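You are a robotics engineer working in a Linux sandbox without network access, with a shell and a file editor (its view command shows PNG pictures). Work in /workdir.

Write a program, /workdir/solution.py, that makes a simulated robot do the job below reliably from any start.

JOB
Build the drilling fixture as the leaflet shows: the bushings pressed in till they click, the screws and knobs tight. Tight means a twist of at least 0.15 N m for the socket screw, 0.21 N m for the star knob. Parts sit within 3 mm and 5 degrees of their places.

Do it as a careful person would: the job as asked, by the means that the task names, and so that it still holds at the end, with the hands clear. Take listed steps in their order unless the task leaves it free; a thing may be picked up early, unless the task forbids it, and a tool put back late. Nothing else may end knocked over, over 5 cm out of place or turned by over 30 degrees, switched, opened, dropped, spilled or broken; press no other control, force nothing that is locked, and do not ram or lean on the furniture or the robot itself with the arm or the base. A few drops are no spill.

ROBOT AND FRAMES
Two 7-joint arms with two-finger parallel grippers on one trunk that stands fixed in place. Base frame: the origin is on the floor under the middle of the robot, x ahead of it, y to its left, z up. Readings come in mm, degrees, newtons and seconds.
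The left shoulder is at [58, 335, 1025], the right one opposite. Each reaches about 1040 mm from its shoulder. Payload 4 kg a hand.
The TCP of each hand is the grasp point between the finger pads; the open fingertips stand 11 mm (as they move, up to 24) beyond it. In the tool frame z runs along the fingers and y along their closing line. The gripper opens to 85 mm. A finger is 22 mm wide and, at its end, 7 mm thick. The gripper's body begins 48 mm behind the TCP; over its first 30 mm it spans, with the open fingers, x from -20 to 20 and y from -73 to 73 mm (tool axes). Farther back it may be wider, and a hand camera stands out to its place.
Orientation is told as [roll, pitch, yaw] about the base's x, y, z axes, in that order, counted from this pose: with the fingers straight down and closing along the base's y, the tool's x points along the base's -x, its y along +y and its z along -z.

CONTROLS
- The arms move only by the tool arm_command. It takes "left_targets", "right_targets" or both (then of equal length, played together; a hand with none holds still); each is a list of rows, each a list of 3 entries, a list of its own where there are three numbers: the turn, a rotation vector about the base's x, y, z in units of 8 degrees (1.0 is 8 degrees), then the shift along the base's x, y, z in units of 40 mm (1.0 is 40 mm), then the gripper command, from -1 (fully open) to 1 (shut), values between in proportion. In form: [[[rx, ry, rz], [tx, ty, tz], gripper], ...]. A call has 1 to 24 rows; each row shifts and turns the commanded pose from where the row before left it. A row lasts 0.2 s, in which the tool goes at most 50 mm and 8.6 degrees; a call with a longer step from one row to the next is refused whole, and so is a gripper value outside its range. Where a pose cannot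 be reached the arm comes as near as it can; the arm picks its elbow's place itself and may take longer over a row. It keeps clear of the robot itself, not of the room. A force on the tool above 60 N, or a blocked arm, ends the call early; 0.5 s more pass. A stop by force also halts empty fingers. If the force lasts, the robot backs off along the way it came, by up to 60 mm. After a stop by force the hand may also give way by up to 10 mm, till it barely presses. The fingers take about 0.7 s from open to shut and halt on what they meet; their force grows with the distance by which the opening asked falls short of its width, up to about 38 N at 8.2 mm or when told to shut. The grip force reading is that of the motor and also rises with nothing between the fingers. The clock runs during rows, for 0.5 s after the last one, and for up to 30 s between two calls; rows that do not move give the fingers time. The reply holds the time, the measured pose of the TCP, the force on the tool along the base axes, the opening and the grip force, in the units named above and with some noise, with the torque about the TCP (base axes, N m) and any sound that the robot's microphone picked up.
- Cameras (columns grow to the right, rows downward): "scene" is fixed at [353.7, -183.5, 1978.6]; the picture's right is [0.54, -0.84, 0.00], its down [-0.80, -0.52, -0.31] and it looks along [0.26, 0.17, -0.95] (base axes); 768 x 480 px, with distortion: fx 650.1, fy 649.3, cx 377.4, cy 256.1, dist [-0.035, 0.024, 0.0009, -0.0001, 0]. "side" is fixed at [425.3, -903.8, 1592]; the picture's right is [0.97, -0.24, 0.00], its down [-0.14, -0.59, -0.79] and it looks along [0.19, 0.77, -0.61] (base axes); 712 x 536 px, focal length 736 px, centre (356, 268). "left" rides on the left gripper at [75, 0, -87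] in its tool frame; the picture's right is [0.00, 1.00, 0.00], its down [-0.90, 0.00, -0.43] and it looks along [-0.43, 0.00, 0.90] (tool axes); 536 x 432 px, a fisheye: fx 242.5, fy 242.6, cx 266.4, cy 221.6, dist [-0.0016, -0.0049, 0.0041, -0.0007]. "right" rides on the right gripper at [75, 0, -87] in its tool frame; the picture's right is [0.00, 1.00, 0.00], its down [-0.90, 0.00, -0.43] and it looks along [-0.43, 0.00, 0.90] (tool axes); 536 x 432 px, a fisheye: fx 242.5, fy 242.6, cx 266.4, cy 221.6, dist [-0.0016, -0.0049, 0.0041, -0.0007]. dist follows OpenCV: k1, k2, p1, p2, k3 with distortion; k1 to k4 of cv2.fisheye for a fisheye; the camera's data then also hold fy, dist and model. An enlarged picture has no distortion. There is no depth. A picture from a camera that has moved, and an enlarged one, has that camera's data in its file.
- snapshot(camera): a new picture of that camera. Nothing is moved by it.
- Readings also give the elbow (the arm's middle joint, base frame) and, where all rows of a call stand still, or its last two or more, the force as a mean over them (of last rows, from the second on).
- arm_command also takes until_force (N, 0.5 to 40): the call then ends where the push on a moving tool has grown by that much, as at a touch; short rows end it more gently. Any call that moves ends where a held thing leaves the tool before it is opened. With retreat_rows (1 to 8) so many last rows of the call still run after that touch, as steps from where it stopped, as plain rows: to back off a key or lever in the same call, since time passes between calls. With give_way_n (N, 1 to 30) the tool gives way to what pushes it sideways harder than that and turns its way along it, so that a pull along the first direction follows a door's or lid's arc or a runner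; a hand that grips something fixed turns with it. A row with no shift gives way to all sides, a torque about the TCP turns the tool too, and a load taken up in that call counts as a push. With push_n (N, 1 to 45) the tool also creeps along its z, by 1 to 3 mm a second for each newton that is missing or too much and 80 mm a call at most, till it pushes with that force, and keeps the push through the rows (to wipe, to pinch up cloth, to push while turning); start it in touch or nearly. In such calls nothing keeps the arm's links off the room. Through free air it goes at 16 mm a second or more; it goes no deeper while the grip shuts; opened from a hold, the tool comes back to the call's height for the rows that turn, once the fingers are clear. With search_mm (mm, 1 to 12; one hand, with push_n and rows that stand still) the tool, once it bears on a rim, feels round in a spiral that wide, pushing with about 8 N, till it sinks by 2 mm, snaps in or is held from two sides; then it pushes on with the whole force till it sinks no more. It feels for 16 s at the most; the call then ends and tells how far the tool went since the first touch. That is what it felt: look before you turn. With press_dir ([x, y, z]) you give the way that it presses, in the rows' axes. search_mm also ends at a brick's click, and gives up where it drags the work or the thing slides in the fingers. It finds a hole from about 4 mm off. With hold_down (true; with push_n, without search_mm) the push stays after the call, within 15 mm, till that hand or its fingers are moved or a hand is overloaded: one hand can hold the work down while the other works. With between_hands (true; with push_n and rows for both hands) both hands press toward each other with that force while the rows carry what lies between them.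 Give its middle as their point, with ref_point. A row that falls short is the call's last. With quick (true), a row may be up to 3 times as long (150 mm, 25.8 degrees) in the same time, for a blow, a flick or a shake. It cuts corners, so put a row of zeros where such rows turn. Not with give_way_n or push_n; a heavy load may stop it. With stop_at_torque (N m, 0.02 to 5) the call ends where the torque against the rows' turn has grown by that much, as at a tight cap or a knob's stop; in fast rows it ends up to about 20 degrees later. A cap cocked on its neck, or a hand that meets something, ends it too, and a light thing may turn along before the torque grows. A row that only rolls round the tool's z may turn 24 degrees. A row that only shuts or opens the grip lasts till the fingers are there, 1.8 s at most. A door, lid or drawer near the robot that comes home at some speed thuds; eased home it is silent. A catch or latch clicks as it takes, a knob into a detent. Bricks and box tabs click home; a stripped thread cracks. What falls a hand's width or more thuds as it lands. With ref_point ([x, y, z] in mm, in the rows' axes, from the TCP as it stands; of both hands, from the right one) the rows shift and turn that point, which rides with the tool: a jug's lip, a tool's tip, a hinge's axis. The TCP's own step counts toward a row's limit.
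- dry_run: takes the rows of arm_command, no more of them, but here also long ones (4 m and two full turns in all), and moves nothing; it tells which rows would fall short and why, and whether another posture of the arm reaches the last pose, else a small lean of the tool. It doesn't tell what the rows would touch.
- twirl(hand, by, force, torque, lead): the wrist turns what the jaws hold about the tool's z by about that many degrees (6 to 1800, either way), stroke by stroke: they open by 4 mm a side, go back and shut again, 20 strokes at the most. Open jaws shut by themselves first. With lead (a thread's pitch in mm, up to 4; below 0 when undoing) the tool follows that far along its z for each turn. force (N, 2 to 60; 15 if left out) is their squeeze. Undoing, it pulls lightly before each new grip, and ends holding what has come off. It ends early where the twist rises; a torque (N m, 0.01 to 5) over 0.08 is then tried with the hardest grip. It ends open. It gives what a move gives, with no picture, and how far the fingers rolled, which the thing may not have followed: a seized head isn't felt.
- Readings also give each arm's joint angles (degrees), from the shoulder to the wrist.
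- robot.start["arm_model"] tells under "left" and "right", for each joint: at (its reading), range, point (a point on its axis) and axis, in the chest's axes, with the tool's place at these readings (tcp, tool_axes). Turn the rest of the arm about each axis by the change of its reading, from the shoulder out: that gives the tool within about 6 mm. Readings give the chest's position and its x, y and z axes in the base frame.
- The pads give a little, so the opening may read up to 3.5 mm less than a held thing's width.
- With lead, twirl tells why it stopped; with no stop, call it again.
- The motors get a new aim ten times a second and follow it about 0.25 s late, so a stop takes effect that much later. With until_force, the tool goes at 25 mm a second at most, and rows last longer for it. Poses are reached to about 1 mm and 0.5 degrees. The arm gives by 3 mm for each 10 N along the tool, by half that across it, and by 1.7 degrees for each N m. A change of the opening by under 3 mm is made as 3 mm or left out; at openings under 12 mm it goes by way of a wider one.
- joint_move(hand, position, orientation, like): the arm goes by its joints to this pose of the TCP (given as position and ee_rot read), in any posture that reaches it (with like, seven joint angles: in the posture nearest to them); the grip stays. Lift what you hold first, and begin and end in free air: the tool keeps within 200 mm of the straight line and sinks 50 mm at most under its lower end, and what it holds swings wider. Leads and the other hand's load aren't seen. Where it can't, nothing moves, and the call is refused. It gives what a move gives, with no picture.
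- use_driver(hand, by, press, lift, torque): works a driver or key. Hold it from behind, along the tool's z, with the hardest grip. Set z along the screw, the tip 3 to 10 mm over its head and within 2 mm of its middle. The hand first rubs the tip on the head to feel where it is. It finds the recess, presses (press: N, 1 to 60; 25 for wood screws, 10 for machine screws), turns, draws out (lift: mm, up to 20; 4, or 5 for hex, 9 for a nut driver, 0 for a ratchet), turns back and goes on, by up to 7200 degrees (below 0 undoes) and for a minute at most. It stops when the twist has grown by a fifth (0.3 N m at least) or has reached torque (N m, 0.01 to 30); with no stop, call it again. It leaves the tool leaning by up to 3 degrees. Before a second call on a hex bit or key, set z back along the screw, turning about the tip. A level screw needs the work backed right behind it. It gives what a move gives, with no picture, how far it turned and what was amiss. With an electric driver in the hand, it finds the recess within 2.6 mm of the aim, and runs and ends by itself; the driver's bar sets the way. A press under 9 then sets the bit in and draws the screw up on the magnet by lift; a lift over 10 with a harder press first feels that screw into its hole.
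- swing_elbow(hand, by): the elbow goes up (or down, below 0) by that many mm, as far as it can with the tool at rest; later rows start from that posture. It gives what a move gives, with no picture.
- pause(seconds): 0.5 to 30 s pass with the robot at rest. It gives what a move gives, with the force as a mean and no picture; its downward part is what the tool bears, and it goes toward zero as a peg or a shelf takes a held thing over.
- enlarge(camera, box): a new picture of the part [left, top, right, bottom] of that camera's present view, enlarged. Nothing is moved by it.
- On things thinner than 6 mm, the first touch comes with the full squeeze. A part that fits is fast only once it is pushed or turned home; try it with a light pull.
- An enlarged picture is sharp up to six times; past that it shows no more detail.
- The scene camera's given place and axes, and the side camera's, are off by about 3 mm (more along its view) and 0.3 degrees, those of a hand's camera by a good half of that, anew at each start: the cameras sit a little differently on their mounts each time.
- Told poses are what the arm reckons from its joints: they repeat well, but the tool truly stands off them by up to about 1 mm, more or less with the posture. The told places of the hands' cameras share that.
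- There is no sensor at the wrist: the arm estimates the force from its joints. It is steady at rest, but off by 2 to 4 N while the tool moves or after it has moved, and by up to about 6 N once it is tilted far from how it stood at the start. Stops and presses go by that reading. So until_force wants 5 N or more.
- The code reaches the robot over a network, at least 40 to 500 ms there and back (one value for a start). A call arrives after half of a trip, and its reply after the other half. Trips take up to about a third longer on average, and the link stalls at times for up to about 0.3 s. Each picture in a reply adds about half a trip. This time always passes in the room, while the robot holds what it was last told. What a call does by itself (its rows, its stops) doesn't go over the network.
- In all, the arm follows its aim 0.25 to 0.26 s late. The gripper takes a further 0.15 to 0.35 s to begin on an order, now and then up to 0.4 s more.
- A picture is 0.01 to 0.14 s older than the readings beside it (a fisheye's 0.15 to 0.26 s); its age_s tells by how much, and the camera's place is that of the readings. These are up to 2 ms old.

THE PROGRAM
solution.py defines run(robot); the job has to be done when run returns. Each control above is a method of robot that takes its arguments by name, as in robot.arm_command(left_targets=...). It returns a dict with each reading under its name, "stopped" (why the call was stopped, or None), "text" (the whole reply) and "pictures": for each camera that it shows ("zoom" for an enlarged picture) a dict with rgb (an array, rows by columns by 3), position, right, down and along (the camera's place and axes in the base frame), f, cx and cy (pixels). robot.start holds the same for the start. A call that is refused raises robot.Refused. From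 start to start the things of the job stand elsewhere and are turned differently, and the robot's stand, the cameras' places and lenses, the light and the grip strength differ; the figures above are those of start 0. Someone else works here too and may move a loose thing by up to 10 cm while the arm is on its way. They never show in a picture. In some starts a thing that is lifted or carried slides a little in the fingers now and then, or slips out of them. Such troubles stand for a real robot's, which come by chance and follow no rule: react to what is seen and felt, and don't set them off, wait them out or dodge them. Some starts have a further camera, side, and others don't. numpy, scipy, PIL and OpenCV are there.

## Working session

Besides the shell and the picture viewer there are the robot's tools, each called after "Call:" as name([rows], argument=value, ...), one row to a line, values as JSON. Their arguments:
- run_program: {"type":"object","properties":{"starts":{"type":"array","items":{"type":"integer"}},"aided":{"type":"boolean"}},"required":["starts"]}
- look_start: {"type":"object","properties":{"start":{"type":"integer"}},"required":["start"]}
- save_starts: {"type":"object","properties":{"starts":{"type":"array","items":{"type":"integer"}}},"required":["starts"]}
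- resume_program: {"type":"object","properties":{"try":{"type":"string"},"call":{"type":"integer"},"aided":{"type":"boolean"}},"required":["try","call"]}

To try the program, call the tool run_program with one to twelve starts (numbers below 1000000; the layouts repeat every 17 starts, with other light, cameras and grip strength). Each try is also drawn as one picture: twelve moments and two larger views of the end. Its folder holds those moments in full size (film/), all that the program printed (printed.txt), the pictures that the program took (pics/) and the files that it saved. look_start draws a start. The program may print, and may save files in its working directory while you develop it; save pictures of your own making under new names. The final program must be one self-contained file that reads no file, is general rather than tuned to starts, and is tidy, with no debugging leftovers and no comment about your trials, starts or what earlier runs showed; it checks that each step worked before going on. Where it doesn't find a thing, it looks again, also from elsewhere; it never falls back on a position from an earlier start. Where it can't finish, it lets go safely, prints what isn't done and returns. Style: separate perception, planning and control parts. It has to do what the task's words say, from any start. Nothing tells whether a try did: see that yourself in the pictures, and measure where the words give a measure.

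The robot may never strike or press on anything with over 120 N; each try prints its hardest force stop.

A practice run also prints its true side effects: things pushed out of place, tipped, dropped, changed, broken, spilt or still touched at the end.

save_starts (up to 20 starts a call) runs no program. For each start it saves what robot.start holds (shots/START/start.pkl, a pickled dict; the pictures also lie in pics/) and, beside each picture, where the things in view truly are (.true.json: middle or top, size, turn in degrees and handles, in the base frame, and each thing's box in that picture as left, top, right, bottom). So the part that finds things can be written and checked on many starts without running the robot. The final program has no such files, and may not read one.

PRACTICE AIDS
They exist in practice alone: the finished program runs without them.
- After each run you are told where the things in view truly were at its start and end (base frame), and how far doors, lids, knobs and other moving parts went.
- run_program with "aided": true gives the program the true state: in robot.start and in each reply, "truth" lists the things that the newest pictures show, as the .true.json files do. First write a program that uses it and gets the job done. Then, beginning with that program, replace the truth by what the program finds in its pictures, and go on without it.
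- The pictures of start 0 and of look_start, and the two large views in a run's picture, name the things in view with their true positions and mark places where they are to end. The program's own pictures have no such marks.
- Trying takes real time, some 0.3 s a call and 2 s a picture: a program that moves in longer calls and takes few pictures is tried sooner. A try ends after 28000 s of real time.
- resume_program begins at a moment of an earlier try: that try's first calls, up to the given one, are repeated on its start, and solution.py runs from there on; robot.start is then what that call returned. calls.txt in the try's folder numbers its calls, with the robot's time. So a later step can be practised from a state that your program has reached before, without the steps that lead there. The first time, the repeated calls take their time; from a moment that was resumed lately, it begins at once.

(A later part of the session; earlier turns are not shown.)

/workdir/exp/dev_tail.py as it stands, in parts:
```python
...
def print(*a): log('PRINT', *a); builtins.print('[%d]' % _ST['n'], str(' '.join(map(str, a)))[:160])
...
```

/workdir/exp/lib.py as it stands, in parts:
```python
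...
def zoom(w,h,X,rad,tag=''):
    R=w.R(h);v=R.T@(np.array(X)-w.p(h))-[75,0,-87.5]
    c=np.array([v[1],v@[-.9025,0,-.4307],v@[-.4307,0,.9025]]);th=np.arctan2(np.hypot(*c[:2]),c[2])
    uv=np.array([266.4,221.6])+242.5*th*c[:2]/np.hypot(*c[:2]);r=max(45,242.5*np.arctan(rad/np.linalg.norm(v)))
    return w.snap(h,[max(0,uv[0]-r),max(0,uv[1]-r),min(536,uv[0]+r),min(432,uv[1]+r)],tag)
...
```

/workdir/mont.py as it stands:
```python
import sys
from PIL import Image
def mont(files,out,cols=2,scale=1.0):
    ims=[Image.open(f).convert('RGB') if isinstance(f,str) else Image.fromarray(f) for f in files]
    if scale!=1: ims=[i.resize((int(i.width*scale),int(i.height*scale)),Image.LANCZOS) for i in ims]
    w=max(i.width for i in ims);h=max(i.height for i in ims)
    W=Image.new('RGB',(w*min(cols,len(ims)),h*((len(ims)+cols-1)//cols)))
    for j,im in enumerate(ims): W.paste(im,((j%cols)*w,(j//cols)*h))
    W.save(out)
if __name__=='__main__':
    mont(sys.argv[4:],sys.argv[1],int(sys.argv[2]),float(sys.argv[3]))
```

Call:
run_program(starts=[200,201,202,203,204,205,206])

```text
start 200: the program ran to its end; ended at 2996 s after 1437 calls; force stops 0; side effects: none; picture: runs/021_start200/film.png
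truly, at the start (base frame, mm): bushing bridge middle [656.0, 355.0, 753.0], turned 90.0 degrees; fixture fence middle [658.0, 207.0, 767.0], turned -3.0 degrees; stop pin middle [747.0, -245.0, 773.0], turned -90.0 degrees; socket screw middle [581.0, -129.0, 754.0], turned 118.0 degrees; socket screw middle [574.0, -312.0, 754.0], turned -127.0 degrees; star knob middle [788.0, 327.0, 753.0], turned 119.0 degrees; star knob middle [851.0, 37.0, 762.0], turned -34.0 degrees; red drill bushing middle [705.0, -245.0, 770.0], turned -90.0 degrees; yellow drill bushing middle [610.0, -245.0, 770.0], turned -90.0 degrees; green drill bushing middle [657.0, -245.0, 770.0], turned -90.0 degrees; t-handle hex key middle [760.0, -335.0, 812.0], turned -90.0 degrees; fixture parts board middle [715.0, -50.0, 769.0], turned -90.0 degrees; drilling fixture base middle [725.0, -50.0, 777.0], turned -90.0 degrees; hinge box middle [610.0, -685.0, 748.0], turned -6.0 degrees
truly, at the end (base frame, mm): bushing bridge middle [707.0, -49.0, 796.0], turned -90.0 degrees; fixture fence middle [777.0, -48.0, 778.0], turned -90.0 degrees; stop pin middle [670.0, -93.0, 769.0], turned -42.0 degrees; socket screw middle [707.0, -129.0, 794.0], turned -148.0 degrees; socket screw middle [707.0, 31.0, 794.0], turned -159.0 degrees; star knob middle [777.0, 21.0, 802.0], turned 44.0 degrees; star knob middle [777.0, -119.0, 802.0], turned -120.0 degrees; red drill bushing middle [707.0, -11.0, 802.0], turned -51.0 degrees; yellow drill bushing middle [707.0, -49.0, 802.0], turned -72.0 degrees; green drill bushing middle [706.0, -87.0, 802.0], turned 20.0 degrees; hinge box middle [610.0, -685.0, 748.0], turned -6.0 degrees
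Setback: the socket screw is not between the fingers.
Setback: the socket screw is not between the fingers.
The left screw bears 0.23 N m.
The right screw bears 0.19 N m.
Setback: the green bushing is not between the fingers.
The left knob bears 0.40 N m.
The right knob bears 0.49 N m.
The drilling fixture is built.

start 201: the program ran to its end; ended at 2661 s after 1301 calls; force stops 0; side effects: none; picture: runs/021_start201/film.png
truly, at the start (base frame, mm): bushing bridge middle [717.0, 464.0, 752.0], turned 152.0 degrees; fixture fence middle [715.0, 232.0, 767.0], turned 0.0 degrees; stop pin middle [747.0, -145.0, 773.0], turned -90.0 degrees; socket screw middle [718.0, -109.0, 754.0], turned -87.0 degrees; socket screw middle [851.0, -57.0, 754.0], turned -178.0 degrees; star knob middle [507.0, 70.0, 756.0], turned -87.0 degrees; star knob middle [581.0, 148.0, 762.0], turned -117.0 degrees; red drill bushing middle [705.0, -145.0, 770.0], turned -90.0 degrees; yellow drill bushing middle [610.0, -145.0, 770.0], turned -90.0 degrees; green drill bushing middle [657.0, -145.0, 770.0], turned -90.0 degrees; t-handle hex key middle [760.0, -235.0, 812.0], turned -90.0 degrees; fixture parts board middle [715.0, 50.0, 769.0], turned -90.0 degrees; drilling fixture base middle [725.0, 50.0, 777.0], turned -90.0 degrees
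truly, at the end (base frame, mm): bushing bridge middle [706.0, 48.0, 796.0], turned -90.0 degrees; fixture fence middle [776.0, 47.0, 778.0], turned -90.0 degrees; stop pin middle [669.0, 3.0, 769.0], turned -31.0 degrees; socket screw middle [705.0, -32.0, 794.0], turned 40.0 degrees; socket screw middle [706.0, 128.0, 794.0], turned 68.0 degrees; star knob middle [775.0, -23.0, 802.0], turned 45.0 degrees; star knob middle [776.0, 117.0, 802.0], turned -124.0 degrees; red drill bushing middle [706.0, 86.0, 802.0], turned -18.0 degrees; yellow drill bushing middle [706.0, 48.0, 802.0], turned -55.0 degrees; green drill bushing middle [705.0, 10.0, 802.0], turned -56.0 degrees; hinge box middle [610.0, -585.0, 748.0], turned -6.0 degrees
Setback: the left screw bears only 0.13 N m.
The left screw bears 0.22 N m.
The right screw bears 0.21 N m.
The left knob bears 0.64 N m.
The right knob bears 0.55 N m.
The drilling fixture is built.

start 202: the program ran to its end; ended at 3104 s after 1300 calls; force stops 0; side effects: none; picture: runs/021_start202/film.png
truly, at the start (base frame, mm): bushing bridge middle [835.0, 281.0, 754.0], turned 113.0 degrees; fixture fence middle [715.0, 82.0, 767.0], turned 0.0 degrees; stop pin middle [747.0, -295.0, 773.0], turned -90.0 degrees; socket screw middle [856.0, -315.0, 754.0], turned 50.0 degrees; socket screw middle [655.0, -383.0, 754.0], turned -63.0 degrees; star knob middle [598.0, 242.0, 762.0], turned -35.0 degrees; star knob middle [591.0, 306.0, 753.0], turned 14.0 degrees; red drill bushing middle [705.0, -295.0, 770.0], turned -90.0 degrees; yellow drill bushing middle [610.0, -295.0, 770.0], turned -90.0 degrees; green drill bushing middle [657.0, -295.0, 770.0], turned -90.0 degrees; t-handle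 hex key middle [760.0, -385.0, 812.0], turned -90.0 degrees; drilling fixture base middle [725.0, -100.0, 777.0], turned -90.0 degrees; fixture parts board middle [715.0, -100.0, 769.0], turned -90.0 degrees
truly, at the end (base frame, mm): bushing bridge middle [706.0, -99.0, 796.0], turned -90.0 degrees; fixture fence middle [776.0, -100.0, 778.0], turned -90.0 degrees; stop pin middle [670.0, -145.0, 769.0], turned -126.0 degrees; socket screw middle [706.0, -19.0, 794.0], turned 58.0 degrees; socket screw middle [706.0, -179.0, 794.0], turned -158.0 degrees; star knob middle [776.0, -170.0, 802.0], turned -65.0 degrees; star knob middle [776.0, -30.0, 802.0], turned -43.0 degrees; red drill bushing middle [706.0, -61.0, 802.0], turned -48.0 degrees; yellow drill bushing middle [706.0, -99.0, 802.0], turned -63.0 degrees; green drill bushing middle [706.0, -137.0, 802.0], turned -60.0 degrees
Setback: the fingers missed the socket screw.
The left screw bears 0.17 N m.
The right screw bears 0.20 N m.
The left knob bears 0.25 N m.
The right knob bears 0.52 N m.
The drilling fixture is built.

start 203: the program ran to its end; ended at 2653 s after 1395 calls; force stops 0; side effects: none; picture: runs/021_start203/film.png
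truly, at the start (base frame, mm): bushing bridge middle [715.0, 150.0, 763.0], turned 0.0 degrees; fixture fence middle [748.0, 293.0, 751.0], turned -174.0 degrees; stop pin middle [747.0, -295.0, 773.0], turned -90.0 degrees; socket screw middle [855.0, -341.0, 754.0], turned -126.0 degrees; socket screw middle [622.0, -374.0, 754.0], turned 102.0 degrees; star knob middle [572.0, -45.0, 762.0], turned 111.0 degrees; star knob middle [593.0, 204.0, 762.0], turned -1.0 degrees; red drill bushing middle [705.0, -295.0, 770.0], turned -90.0 degrees; yellow drill bushing middle [610.0, -295.0, 770.0], turned -90.0 degrees; green drill bushing middle [657.0, -295.0, 770.0], turned -90.0 degrees; drilling fixture base middle [725.0, -100.0, 777.0], turned -90.0 degrees; hinge box middle [610.0, -735.0, 748.0], turned -6.0 degrees; fixture parts board middle [715.0, -100.0, 769.0], turned -90.0 degrees
truly, at the end (base frame, mm): bushing bridge middle [706.0, -99.0, 796.0], turned -90.0 degrees; fixture fence middle [776.0, -100.0, 778.0], turned 90.0 degrees; stop pin middle [671.0, -144.0, 769.0], turned -119.0 degrees; socket screw middle [706.0, -19.0, 794.0], turned 134.0 degrees; socket screw middle [706.0, -179.0, 794.0], turned -172.0 degrees; star knob middle [776.0, -169.0, 802.0], turned 86.0 degrees; star knob middle [776.0, -29.0, 802.0], turned -42.0 degrees; red drill bushing middle [706.0, -61.0, 802.0], turned -49.0 degrees; yellow drill bushing middle [706.0, -99.0, 802.0], turned -107.0 degrees; green drill bushing middle [706.0, -137.0, 802.0], turned -48.0 degrees
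Setback: the right screw sits badly in the fingers.
Setback: the right screw sits badly in the fingers.
Setback: the right screw sits badly in the fingers.
The left screw bears 0.23 N m.
The right screw bears 0.21 N m.
The left knob bears 0.25 N m.
The right knob bears 0.53 N m.
The drilling fixture is built.

start 204: the program ran to its end; ended at 2501 s after 1221 calls; force stops 0; side effects: none; picture: runs/021_start204/film.png
truly, at the start (base frame, mm): bushing bridge middle [549.0, 48.0, 756.0], turned 86.0 degrees; fixture fence middle [622.0, 346.0, 757.0], turned 106.0 degrees; stop pin middle [747.0, -245.0, 773.0], turned -90.0 degrees; socket screw middle [617.0, -113.0, 754.0], turned -148.0 degrees; socket screw middle [891.0, -53.0, 745.0], turned -162.0 degrees; star knob middle [851.0, 196.0, 762.0], turned 81.0 degrees; star knob middle [720.0, 246.0, 762.0], turned -137.0 degrees; red drill bushing middle [705.0, -245.0, 770.0], turned -90.0 degrees; yellow drill bushing middle [610.0, -245.0, 770.0], turned -90.0 degrees; green drill bushing middle [657.0, -245.0, 770.0], turned -90.0 degrees; t-handle hex key middle [760.0, -335.0, 812.0], turned -90.0 degrees; fixture parts board middle [715.0, -50.0, 769.0], turned -90.0 degrees; drilling fixture base middle [725.0, -50.0, 777.0], turned -90.0 degrees
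truly, at the end (base frame, mm): bushing bridge middle [706.0, -51.0, 796.0], turned -90.0 degrees; fixture fence middle [777.0, -51.0, 778.0], turned 90.0 degrees; stop pin middle [670.0, -96.0, 769.0], turned -36.0 degrees; socket screw middle [706.0, -131.0, 794.0], turned -178.0 degrees; socket screw middle [707.0, 29.0, 794.0], turned 125.0 degrees; star knob middle [776.0, -121.0, 802.0], turned 11.0 degrees; star knob middle [777.0, 19.0, 802.0], turned 167.0 degrees; red drill bushing middle [706.0, -13.0, 802.0], turned -49.0 degrees; yellow drill bushing middle [706.0, -51.0, 802.0], turned -66.0 degrees; green drill bushing middle [706.0, -89.0, 802.0], turned -46.0 degrees; hinge box middle [610.0, -685.0, 748.0], turned -6.0 degrees
Setback: the socket screw is not between the fingers.
The left screw bears 0.19 N m.
The right screw bears 0.19 N m.
The left knob bears 0.48 N m.
Setback: the star knob is no longer where it was.
The right knob bears 0.60 N m.
The drilling fixture is built.

start 205: the program ran to its end; ended at 2639 s after 1314 calls; force stops 0; side effects: none; picture: runs/021_start205/film.png
truly, at the start (base frame, mm): bushing bridge middle [838.0, 223.0, 754.0], turned 142.0 degrees; fixture fence middle [677.0, 233.0, 758.0], turned -73.0 degrees; stop pin middle [747.0, -345.0, 773.0], turned -90.0 degrees; socket screw middle [695.0, -402.0, 754.0], turned -178.0 degrees; socket screw middle [540.0, -318.0, 751.0], turned -171.0 degrees; star knob middle [560.0, 12.0, 762.0], turned 98.0 degrees; star knob middle [614.0, -128.0, 762.0], turned 102.0 degrees; red drill bushing middle [705.0, -345.0, 770.0], turned -90.0 degrees; yellow drill bushing middle [610.0, -345.0, 770.0], turned -90.0 degrees; green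 drill bushing middle [657.0, -345.0, 770.0], turned -90.0 degrees; t-handle hex key middle [760.0, -435.0, 812.0], turned -90.0 degrees; drilling fixture base middle [725.0, -150.0, 777.0], turned -90.0 degrees; fixture parts board middle [715.0, -150.0, 769.0], turned -90.0 degrees
truly, at the end (base frame, mm): bushing bridge middle [706.0, -150.0, 796.0], turned -90.0 degrees; fixture fence middle [777.0, -150.0, 778.0], turned -90.0 degrees; stop pin middle [670.0, -195.0, 769.0], turned -41.0 degrees; socket screw middle [706.0, -70.0, 794.0], turned -148.0 degrees; socket screw middle [706.0, -230.0, 794.0], turned -107.0 degrees; star knob middle [776.0, -80.0, 802.0], turned 31.0 degrees; star knob middle [776.0, -220.0, 802.0], turned 91.0 degrees; red drill bushing middle [706.0, -112.0, 802.0], turned -63.0 degrees; yellow drill bushing middle [706.0, -150.0, 802.0], turned -76.0 degrees; green drill bushing middle [706.0, -188.0, 802.0], turned -45.0 degrees
The left screw bears 0.18 N m.
The right screw bears 0.18 N m.
The left knob bears 0.57 N m.
The right knob bears 0.36 N m.
The drilling fixture is built.

start 206: the program ran to its end; ended at 2406 s after 1067 calls; force stops 0; side effects: none; picture: runs/021_start206/film.png
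truly, at the start (base frame, mm): bushing bridge middle [613.0, 281.0, 754.0], turned -140.0 degrees; fixture fence middle [715.0, 82.0, 767.0], turned 0.0 degrees; stop pin middle [747.0, -295.0, 773.0], turned -90.0 degrees; socket screw middle [618.0, -388.0, 754.0], turned -165.0 degrees; socket screw middle [619.0, -168.0, 754.0], turned 144.0 degrees; star knob middle [555.0, 23.0, 762.0], turned -76.0 degrees; star knob middle [793.0, 246.0, 762.0], turned -56.0 degrees; red drill bushing middle [705.0, -295.0, 770.0], turned -90.0 degrees; yellow drill bushing middle [610.0, -295.0, 770.0], turned -90.0 degrees; green drill bushing middle [657.0, -295.0, 770.0], turned -90.0 degrees; t-handle hex key middle [760.0, -385.0, 812.0], turned -90.0 degrees; fixture parts board middle [715.0, -100.0, 769.0], turned -90.0 degrees; drilling fixture base middle [725.0, -100.0, 777.0], turned -90.0 degrees
truly, at the end (base frame, mm): bushing bridge middle [706.0, -99.0, 796.0], turned -90.0 degrees; fixture fence middle [777.0, -98.0, 778.0], turned -90.0 degrees; stop pin middle [671.0, -144.0, 769.0], turned -41.0 degrees; socket screw middle [707.0, -179.0, 794.0], turned -143.0 degrees; socket screw middle [706.0, -19.0, 794.0], turned -89.0 degrees; star knob middle [777.0, -169.0, 802.0], turned -149.0 degrees; star knob middle [776.0, -29.0, 802.0], turned -88.0 degrees; red drill bushing middle [706.0, -61.0, 802.0], turned -37.0 degrees; yellow drill bushing middle [706.0, -99.0, 802.0], turned -71.0 degrees; green drill bushing middle [706.0, -137.0, 802.0], turned -59.0 degrees
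The left screw bears 0.18 N m.
The right screw bears 0.19 N m.
The left knob bears 0.45 N m.
The right knob bears 0.42 N m.
The drilling fixture is built.
```

View /workdir/runs/021_start203/film.png

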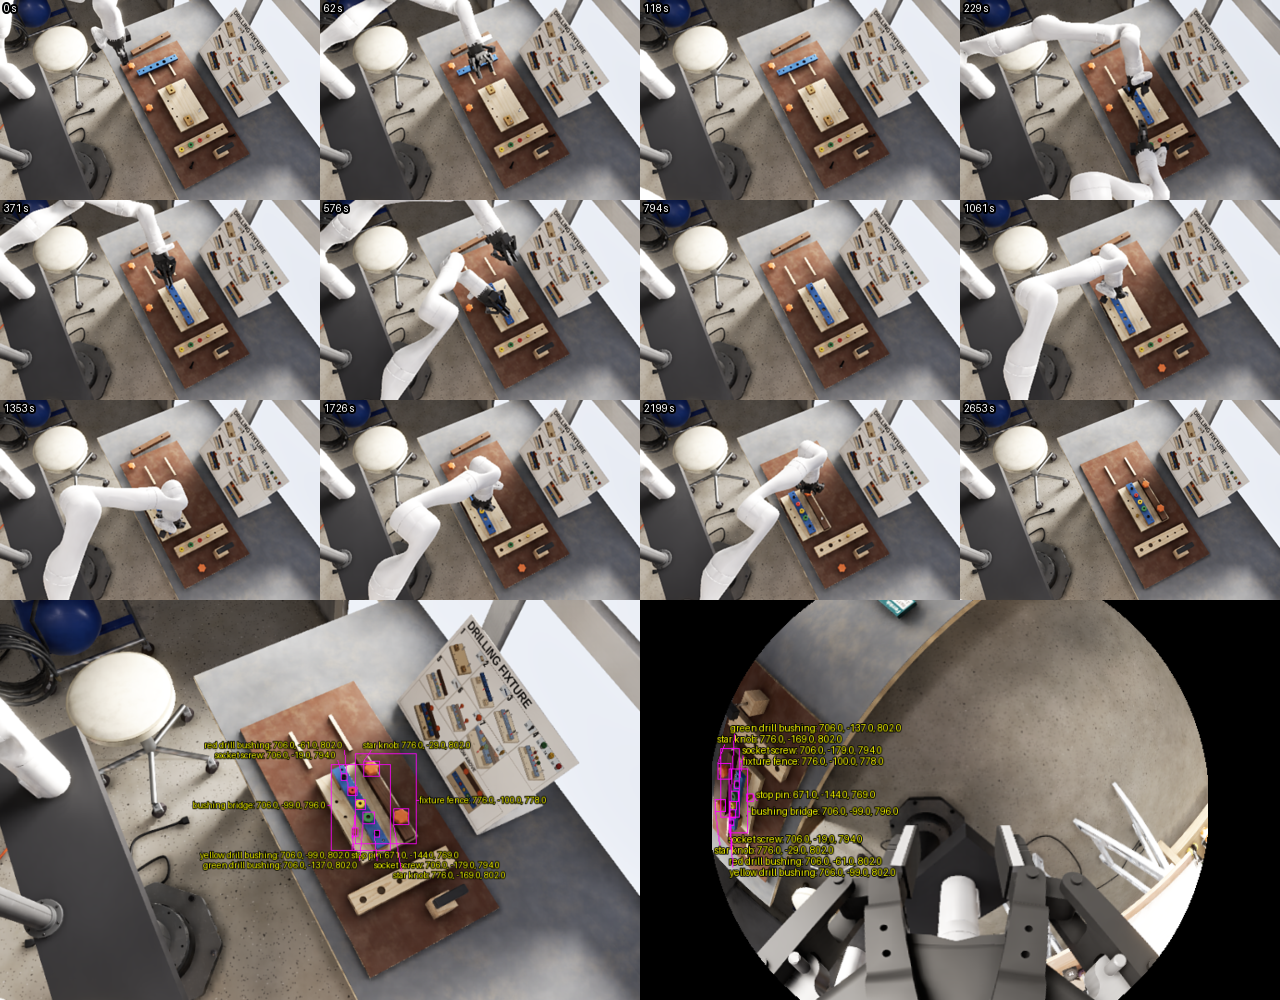

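```bash
cd /workdir; ls runs/021_start203 runs/021_start203/film; ls runs/021_start203/pics | wc -l; head -5 runs/021_start203/calls.txt; ls pics | head -50; ls exp
```

```text
runs/021_start203:
calls.txt
film
film.png
pics
printed.txt
solution.py

runs/021_start203/film:
00_0s.png
01_62s.png
02_118s.png
03_229s.png
04_371s.png
05_576s.png
06_794s.png
07_1061s.png
08_1353s.png
09_1726s.png
10_2199s.png
11_2653s.png
868
1 0.1 s dry_run
2 5.5 s arm_command
3 10.5 s arm_command
4 10.6 s dry_run
5 15.0 s arm_command
a.png
b.png
m0.png
m1.png
m2.png
dev_tail.py
drops.py
drops2.py
e1.py
e2.py
e3.py
e4.py
e5.py
e6.py
g1.py
g2.py
g3.py
g4.py
geo.py
hdr.py
lib.py
mock.py
off.py
ortho.py
part1.py
poses.pkl
rp.py
shim.py
t2.py
t4.py
t5.py
t6.py
worlds.pkl
x1.py
x2.py
```

```bash
cd /workdir; ls runs | head -80; ls runs/001_start*/pics runs/002_start*/pics runs/003_start*/pics 2>/dev/null | head -60
```

```text
002_start0
003_start4
004_start4
005_start4
006_start4
007_start4
008_start4
009_start0
009_start1
009_start10
009_start12
009_start14
009_start15
009_start16
009_start3
009_start5
009_start6
009_start7
009_start8
010_start2
010_start4
010_start9
011_start11
011_start2
011_start4
012_start4
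013_start4
014_start4
015_start0
015_start1
015_start10
015_start11
015_start13
015_start14
015_start2
015_start4
015_start6
015_start7
016_start17
016_start19
016_start20
016_start22
016_start24
016_start28
017_start25
017_start26
017_start29
017_start30
017_start32
017_start33
017_start41
018_start18
018_start21
018_start23
018_start27
018_start31
018_start36
018_start39
020_start106
020_start109
020_start112
020_start113
020_start116
020_start18
020_start36
021_start200
021_start201
021_start202
021_start203
021_start204
021_start205
021_start206
runs/002_start0/pics:
000_left.json
000_left.png
000_right.json
000_right.png
000_scene.json
000_scene.png
000_side.json
000_side.png
001_zoom.json
001_zoom.png
002_zoom.json
002_zoom.png
003_zoom.json
003_zoom.png
004_zoom.json
004_zoom.png
005_zoom.json
005_zoom.png
006_zoom.json
006_zoom.png
007_zoom.json
007_zoom.png
008_zoom.json
008_zoom.png
009_zoom.json
009_zoom.png
010_zoom.json
010_zoom.png
011_zoom.json
011_zoom.png

runs/003_start4/pics:
000_left.json
000_left.png
000_right.json
000_right.png
000_scene.json
000_scene.png
000_side.json
000_side.png
006_left.json
006_left.png
007_zoom.json
007_zoom.png
012_left.json
012_left.png
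013_zoom.json
013_zoom.png
018_left.json
018_left.png
019_zoom.json
019_zoom.png
024_left.json
024_left.png
025_zoom.json
025_zoom.png
028_zoom.json
028_zoom.png
031_zoom.json
```

```bash
cd /workdir; cmp solution.py /tmp/sol_021.py && echo same; python3 mont.py pics/a.png 4 0.4 runs/002_start0/pics/0*_zoom.png; python3 - <<'E'
from PIL import Image
import glob
for f in sorted(glob.glob('runs/002_start0/pics/*zoom.png')): print(f, Image.open(f).size)
E
```

```text
same
runs/002_start0/pics/001_zoom.png (768, 480)
runs/002_start0/pics/002_zoom.png (768, 480)
runs/002_start0/pics/003_zoom.png (768, 480)
runs/002_start0/pics/004_zoom.png (768, 480)
runs/002_start0/pics/005_zoom.png (768, 480)
runs/002_start0/pics/006_zoom.png (768, 480)
runs/002_start0/pics/007_zoom.png (768, 480)
runs/002_start0/pics/008_zoom.png (712, 536)
runs/002_start0/pics/009_zoom.png (712, 536)
runs/002_start0/pics/010_zoom.png (712, 536)
runs/002_start0/pics/011_zoom.png (536, 536)
```

View /workdir/pics/a.png

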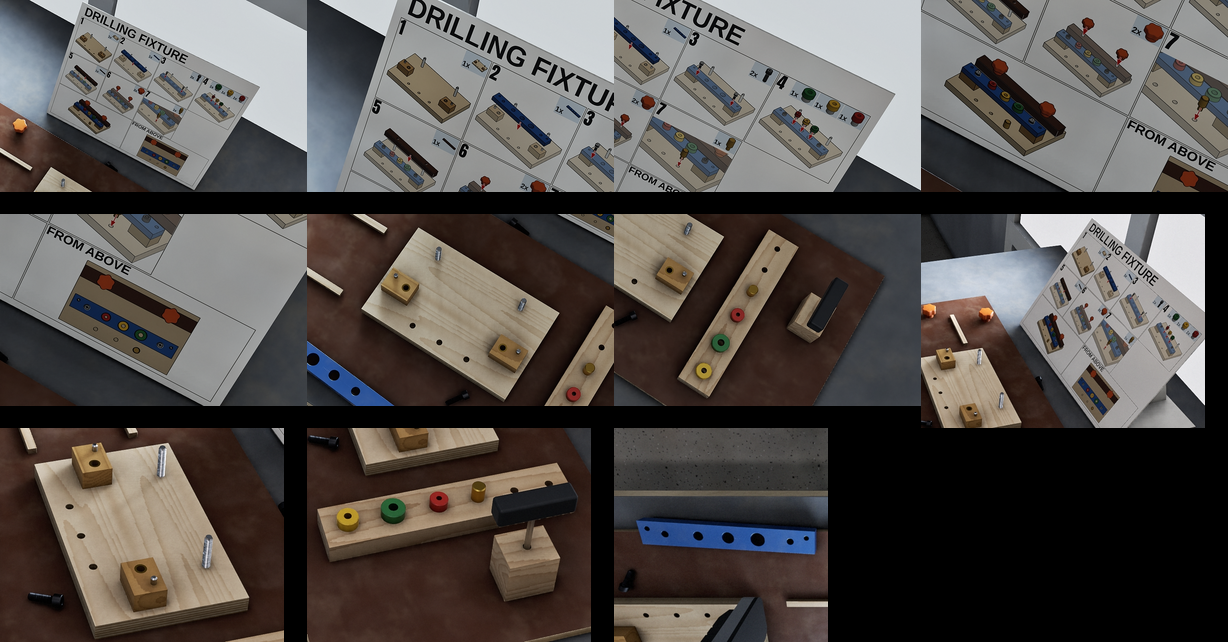

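```bash
cd /workdir; awk '$2>400 && $2<800' runs/021_start203/calls.txt | awk '{printf "%s:%s:%s ", $1, int($2), substr($4,1,3)}' | fold -w 220; echo; ls runs/021_start203/pics | sed -n '100,200p' | grep png | tr '\n' ' '; cat runs/021_start203/pics/$(ls runs/021_start203/pics | grep json | sed -n 80p)
```

```text
236:400:arm 237:402:arm 238:402:dry 239:408:arm 240:409:arm 241:410:pau 242:410:enl 243:410:enl 244:410:enl 245:411:enl 246:411:enl 247:411:enl 248:411:enl 249:411:enl 250:412:enl 251:412:enl 252:412:enl 253:418:dry 254:
423:arm 255:424:pau 256:424:enl 257:425:dry 258:428:arm 259:429:pau 260:429:enl 261:437:arm 262:437:dry 263:440:arm 264:441:pau 265:441:enl 266:443:arm 267:444:arm 268:446:arm 269:448:arm 270:450:arm 271:450:dry 272:455:
arm 273:456:arm 274:457:dry 275:462:arm 276:465:arm 277:467:pau 278:467:enl 279:467:enl 280:467:enl 281:467:enl 282:468:dry 283:469:arm 284:470:arm 285:471:arm 286:471:arm 287:472:arm 288:473:arm 289:474:arm 290:474:arm 
291:476:pau 292:476:enl 293:476:enl 294:477:dry 295:482:arm 296:485:arm 297:487:pau 298:487:enl 299:487:enl 300:488:dry 301:493:arm 302:494:arm 303:496:arm 304:498:arm 305:500:arm 306:502:arm 307:502:dry 308:506:arm 309:
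508:pau 310:508:enl 311:508:enl 312:508:enl 313:508:enl 314:508:enl 315:509:enl 316:509:enl 317:509:enl 318:509:enl 319:509:enl 320:510:enl 321:510:enl 322:510:enl 323:519:dry 324:523:arm 325:525:pau 326:525:enl 327:525:
dry 328:528:arm 329:529:pau 330:529:enl 331:538:arm 332:538:dry 333:541:arm 334:542:pau 335:542:enl 336:545:arm 337:546:arm 338:547:arm 339:547:arm 340:549:arm 341:551:arm 342:553:arm 343:553:dry 344:559:arm 345:560:arm 
346:560:dry 347:566:arm 348:570:arm 349:572:pau 350:572:enl 351:572:enl 352:572:enl 353:572:enl 354:573:dry 355:574:arm 356:575:arm 357:576:arm 358:577:pau 359:577:enl 360:577:enl 361:578:dry 362:579:arm 363:580:arm 364:
580:arm 365:581:arm 366:582:arm 367:583:arm 368:584:arm 369:584:arm 370:585:arm 371:586:pau 372:586:enl 373:586:enl 374:587:dry 375:589:arm 376:590:arm 377:591:arm 378:591:arm 379:592:arm 380:593:arm 381:594:arm 382:595:
arm 383:595:arm 384:597:pau 385:597:enl 386:597:enl 387:600:arm 388:601:arm 389:602:pau 390:603:enl 391:603:enl 392:603:enl 393:603:enl 394:604:dry 395:605:arm 396:606:arm 397:607:arm 398:608:arm 399:609:arm 400:609:arm 
401:610:arm 402:611:arm 403:612:arm 404:613:arm 405:613:arm 406:615:pau 407:615:enl 408:615:enl 409:618:arm 410:619:arm 411:620:pau 412:621:enl 413:621:enl 414:621:enl 415:621:enl 416:622:dry 417:623:arm 418:623:arm 419:
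624:arm 420:625:arm 421:626:arm 422:627:arm 423:627:arm 424:628:arm 425:629:arm 426:630:arm 427:631:pau 428:631:enl 429:631:enl 430:634:arm 431:635:arm 432:636:pau 433:636:enl 434:636:enl 435:637:enl 436:637:enl 437:638:
dry 438:639:arm 439:640:pau 440:640:enl 441:640:enl 442:643:arm 443:644:arm 444:645:pau 445:645:enl 446:645:enl 447:645:enl 448:645:enl 449:647:dry 450:652:arm 451:655:arm 452:657:pau 453:657:enl 454:657:enl 455:658:dry 
456:663:arm 457:664:arm 458:666:arm 459:668:arm 460:669:arm 461:672:arm 462:672:dry 463:676:arm 464:678:pau 465:678:enl 466:678:enl 467:678:enl 468:678:enl 469:679:enl 470:679:enl 471:679:enl 472:679:enl 473:679:enl 474:
680:enl 475:680:enl 476:680:enl 477:680:enl 478:689:dry 479:693:arm 480:695:pau 481:695:enl 482:695:dry 483:697:arm 484:699:pau 485:699:enl 486:710:arm 487:710:dry 488:713:arm 489:714:pau 490:714:enl 491:716:arm 492:717:
arm 493:717:arm 494:718:arm 495:719:arm 496:721:arm 497:722:arm 498:724:arm 499:725:dry 500:730:arm 501:731:arm 502:732:dry 503:737:arm 504:741:arm 505:742:pau 506:742:enl 507:742:enl 508:742:enl 509:742:enl 510:743:dry 
511:744:arm 512:745:arm 513:746:arm 514:747:pau 515:747:enl 516:747:enl 517:748:dry 518:754:arm 519:757:arm 520:758:pau 521:758:enl 522:759:enl 523:759:dry 524:765:arm 525:766:arm 526:768:arm 527:770:arm 528:771:arm 529:
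774:arm 530:774:dry 531:779:arm 532:780:pau 533:780:enl 534:780:enl 535:780:enl 536:780:enl 537:781:enl 538:781:enl 539:781:enl 540:781:enl 541:781:enl 542:782:enl 543:782:enl 544:782:enl 545:782:enl 546:782:enl 547:783:
enl 548:783:enl 549:783:enl 550:783:enl 551:783:enl 552:783:enl 553:783:enl 554:783:enl 555:788:enl 556:794:dry 557:798:arm 558:799:pau 559:799:enl 
1029_zoom.png 1030_zoom.png 1031_zoom.png 1035_zoom.png 1039_zoom.png 103_zoom.png 1044_zoom.png 1063_zoom.png 1064_zoom.png 1065_zoom.png 1066_zoom.png 1071_zoom.png 1072_zoom.png 1077_zoom.png 1078_zoom.png 1086_zoom.png 1087_zoom.png 1098_zoom.png 1099_zoom.png 109_zoom.png 1104_zoom.png 1105_zoom.png 1106_zoom.png 1107_zoom.png 1108_zoom.png 1109_zoom.png 1110_zoom.png 1114_zoom.png 1118_zoom.png 1123_zoom.png 1142_zoom.png 1143_zoom.png 1144_zoom.png 1145_zoom.png 1155_zoom.png 1156_zoom.png 1162_zoom.png 1163_zoom.png 1171_zoom.png 1172_zoom.png 1173_zoom.png 1174_zoom.png 1175_zoom.png 1176_zoom.png 1180_zoom.png 1184_zoom.png 1189_zoom.png 1200_zoom.png 1201_zoom.png 1202_zoom.png 1203_zoom.png {"position": [680.9, -116.0, 960.9], "right": [-1.0, -0.0018, 0.0028], "down": [-0.0015, 0.9958, 0.0916], "along": [-0.0029, 0.0916, -0.9958], "f": 125.0, "cx": 267.8, "cy": 267.8, "age_s": 0.184}
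```

```bash
cd /workdir; P=runs/021_start203/pics; python3 mont.py pics/a.png 6 0.4 $(for i in 256 265 280 281 292 293 352 353 359 360 372 373 385 386 392 393 407 408 447 448 508 509 515 516; do echo $P/${i}_zoom.png; done)
```

```text
Traceback (most recent call last):
  File "/workdir/mont.py", line 11, in <module>
    mont(sys.argv[4:],sys.argv[1],int(sys.argv[2]),float(sys.argv[3]))
    ~~~~^^^^^^^^^^^^^^^^^^^^^^^^^^^^^^^^^^^^^^^^^^^^^^^^^^^^^^^^^^^^^^
  File "/workdir/mont.py", line 4, in mont
    ims=[Image.open(f).convert('RGB') if isinstance(f,str) else Image.fromarray(f) for f in files]
         ~~~~~~~~~~^^^
    fp = builtins.open(filename, "rb")
FileNotFoundError: [Errno 2] No such file or directory: 'runs/021_start203/pics/256_zoom.png'
```

View /workdir/pics/a.png

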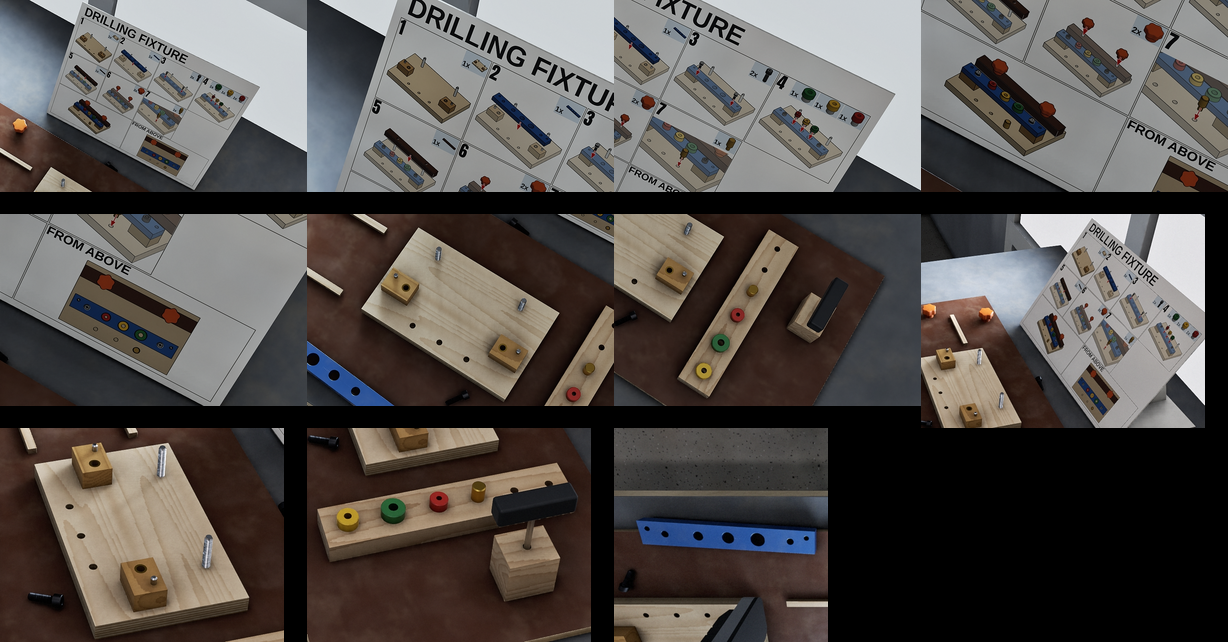

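```bash
cd /workdir; cat > exp/cp.py <<'E'
import sys,glob,os,subprocess
run,cols,scale=sys.argv[1:4]; ids=[int(a) for a in sys.argv[4:]]
calls=[l.split() for l in open(f'runs/{run}/calls.txt')]
enl=[int(c[0]) for c in calls if c[3].startswith('enlarge')]
fs=sorted(glob.glob(f'runs/{run}/pics/*_zoom.png'),key=lambda f:int(os.path.basename(f).split('_')[0]))
print(len(enl),len(fs))
m=dict(zip(enl,fs))
subprocess.run(['python3','mont.py','pics/a.png',cols,scale]+[m[i] for i in ids])
E
python3 exp/cp.py 021_start203 6 0.4 256 265 280 281 292 293 352 353 359 360 372 373 385 386 392 393 407 408 447 448 508 509 515 516
```

```text
430 430
```

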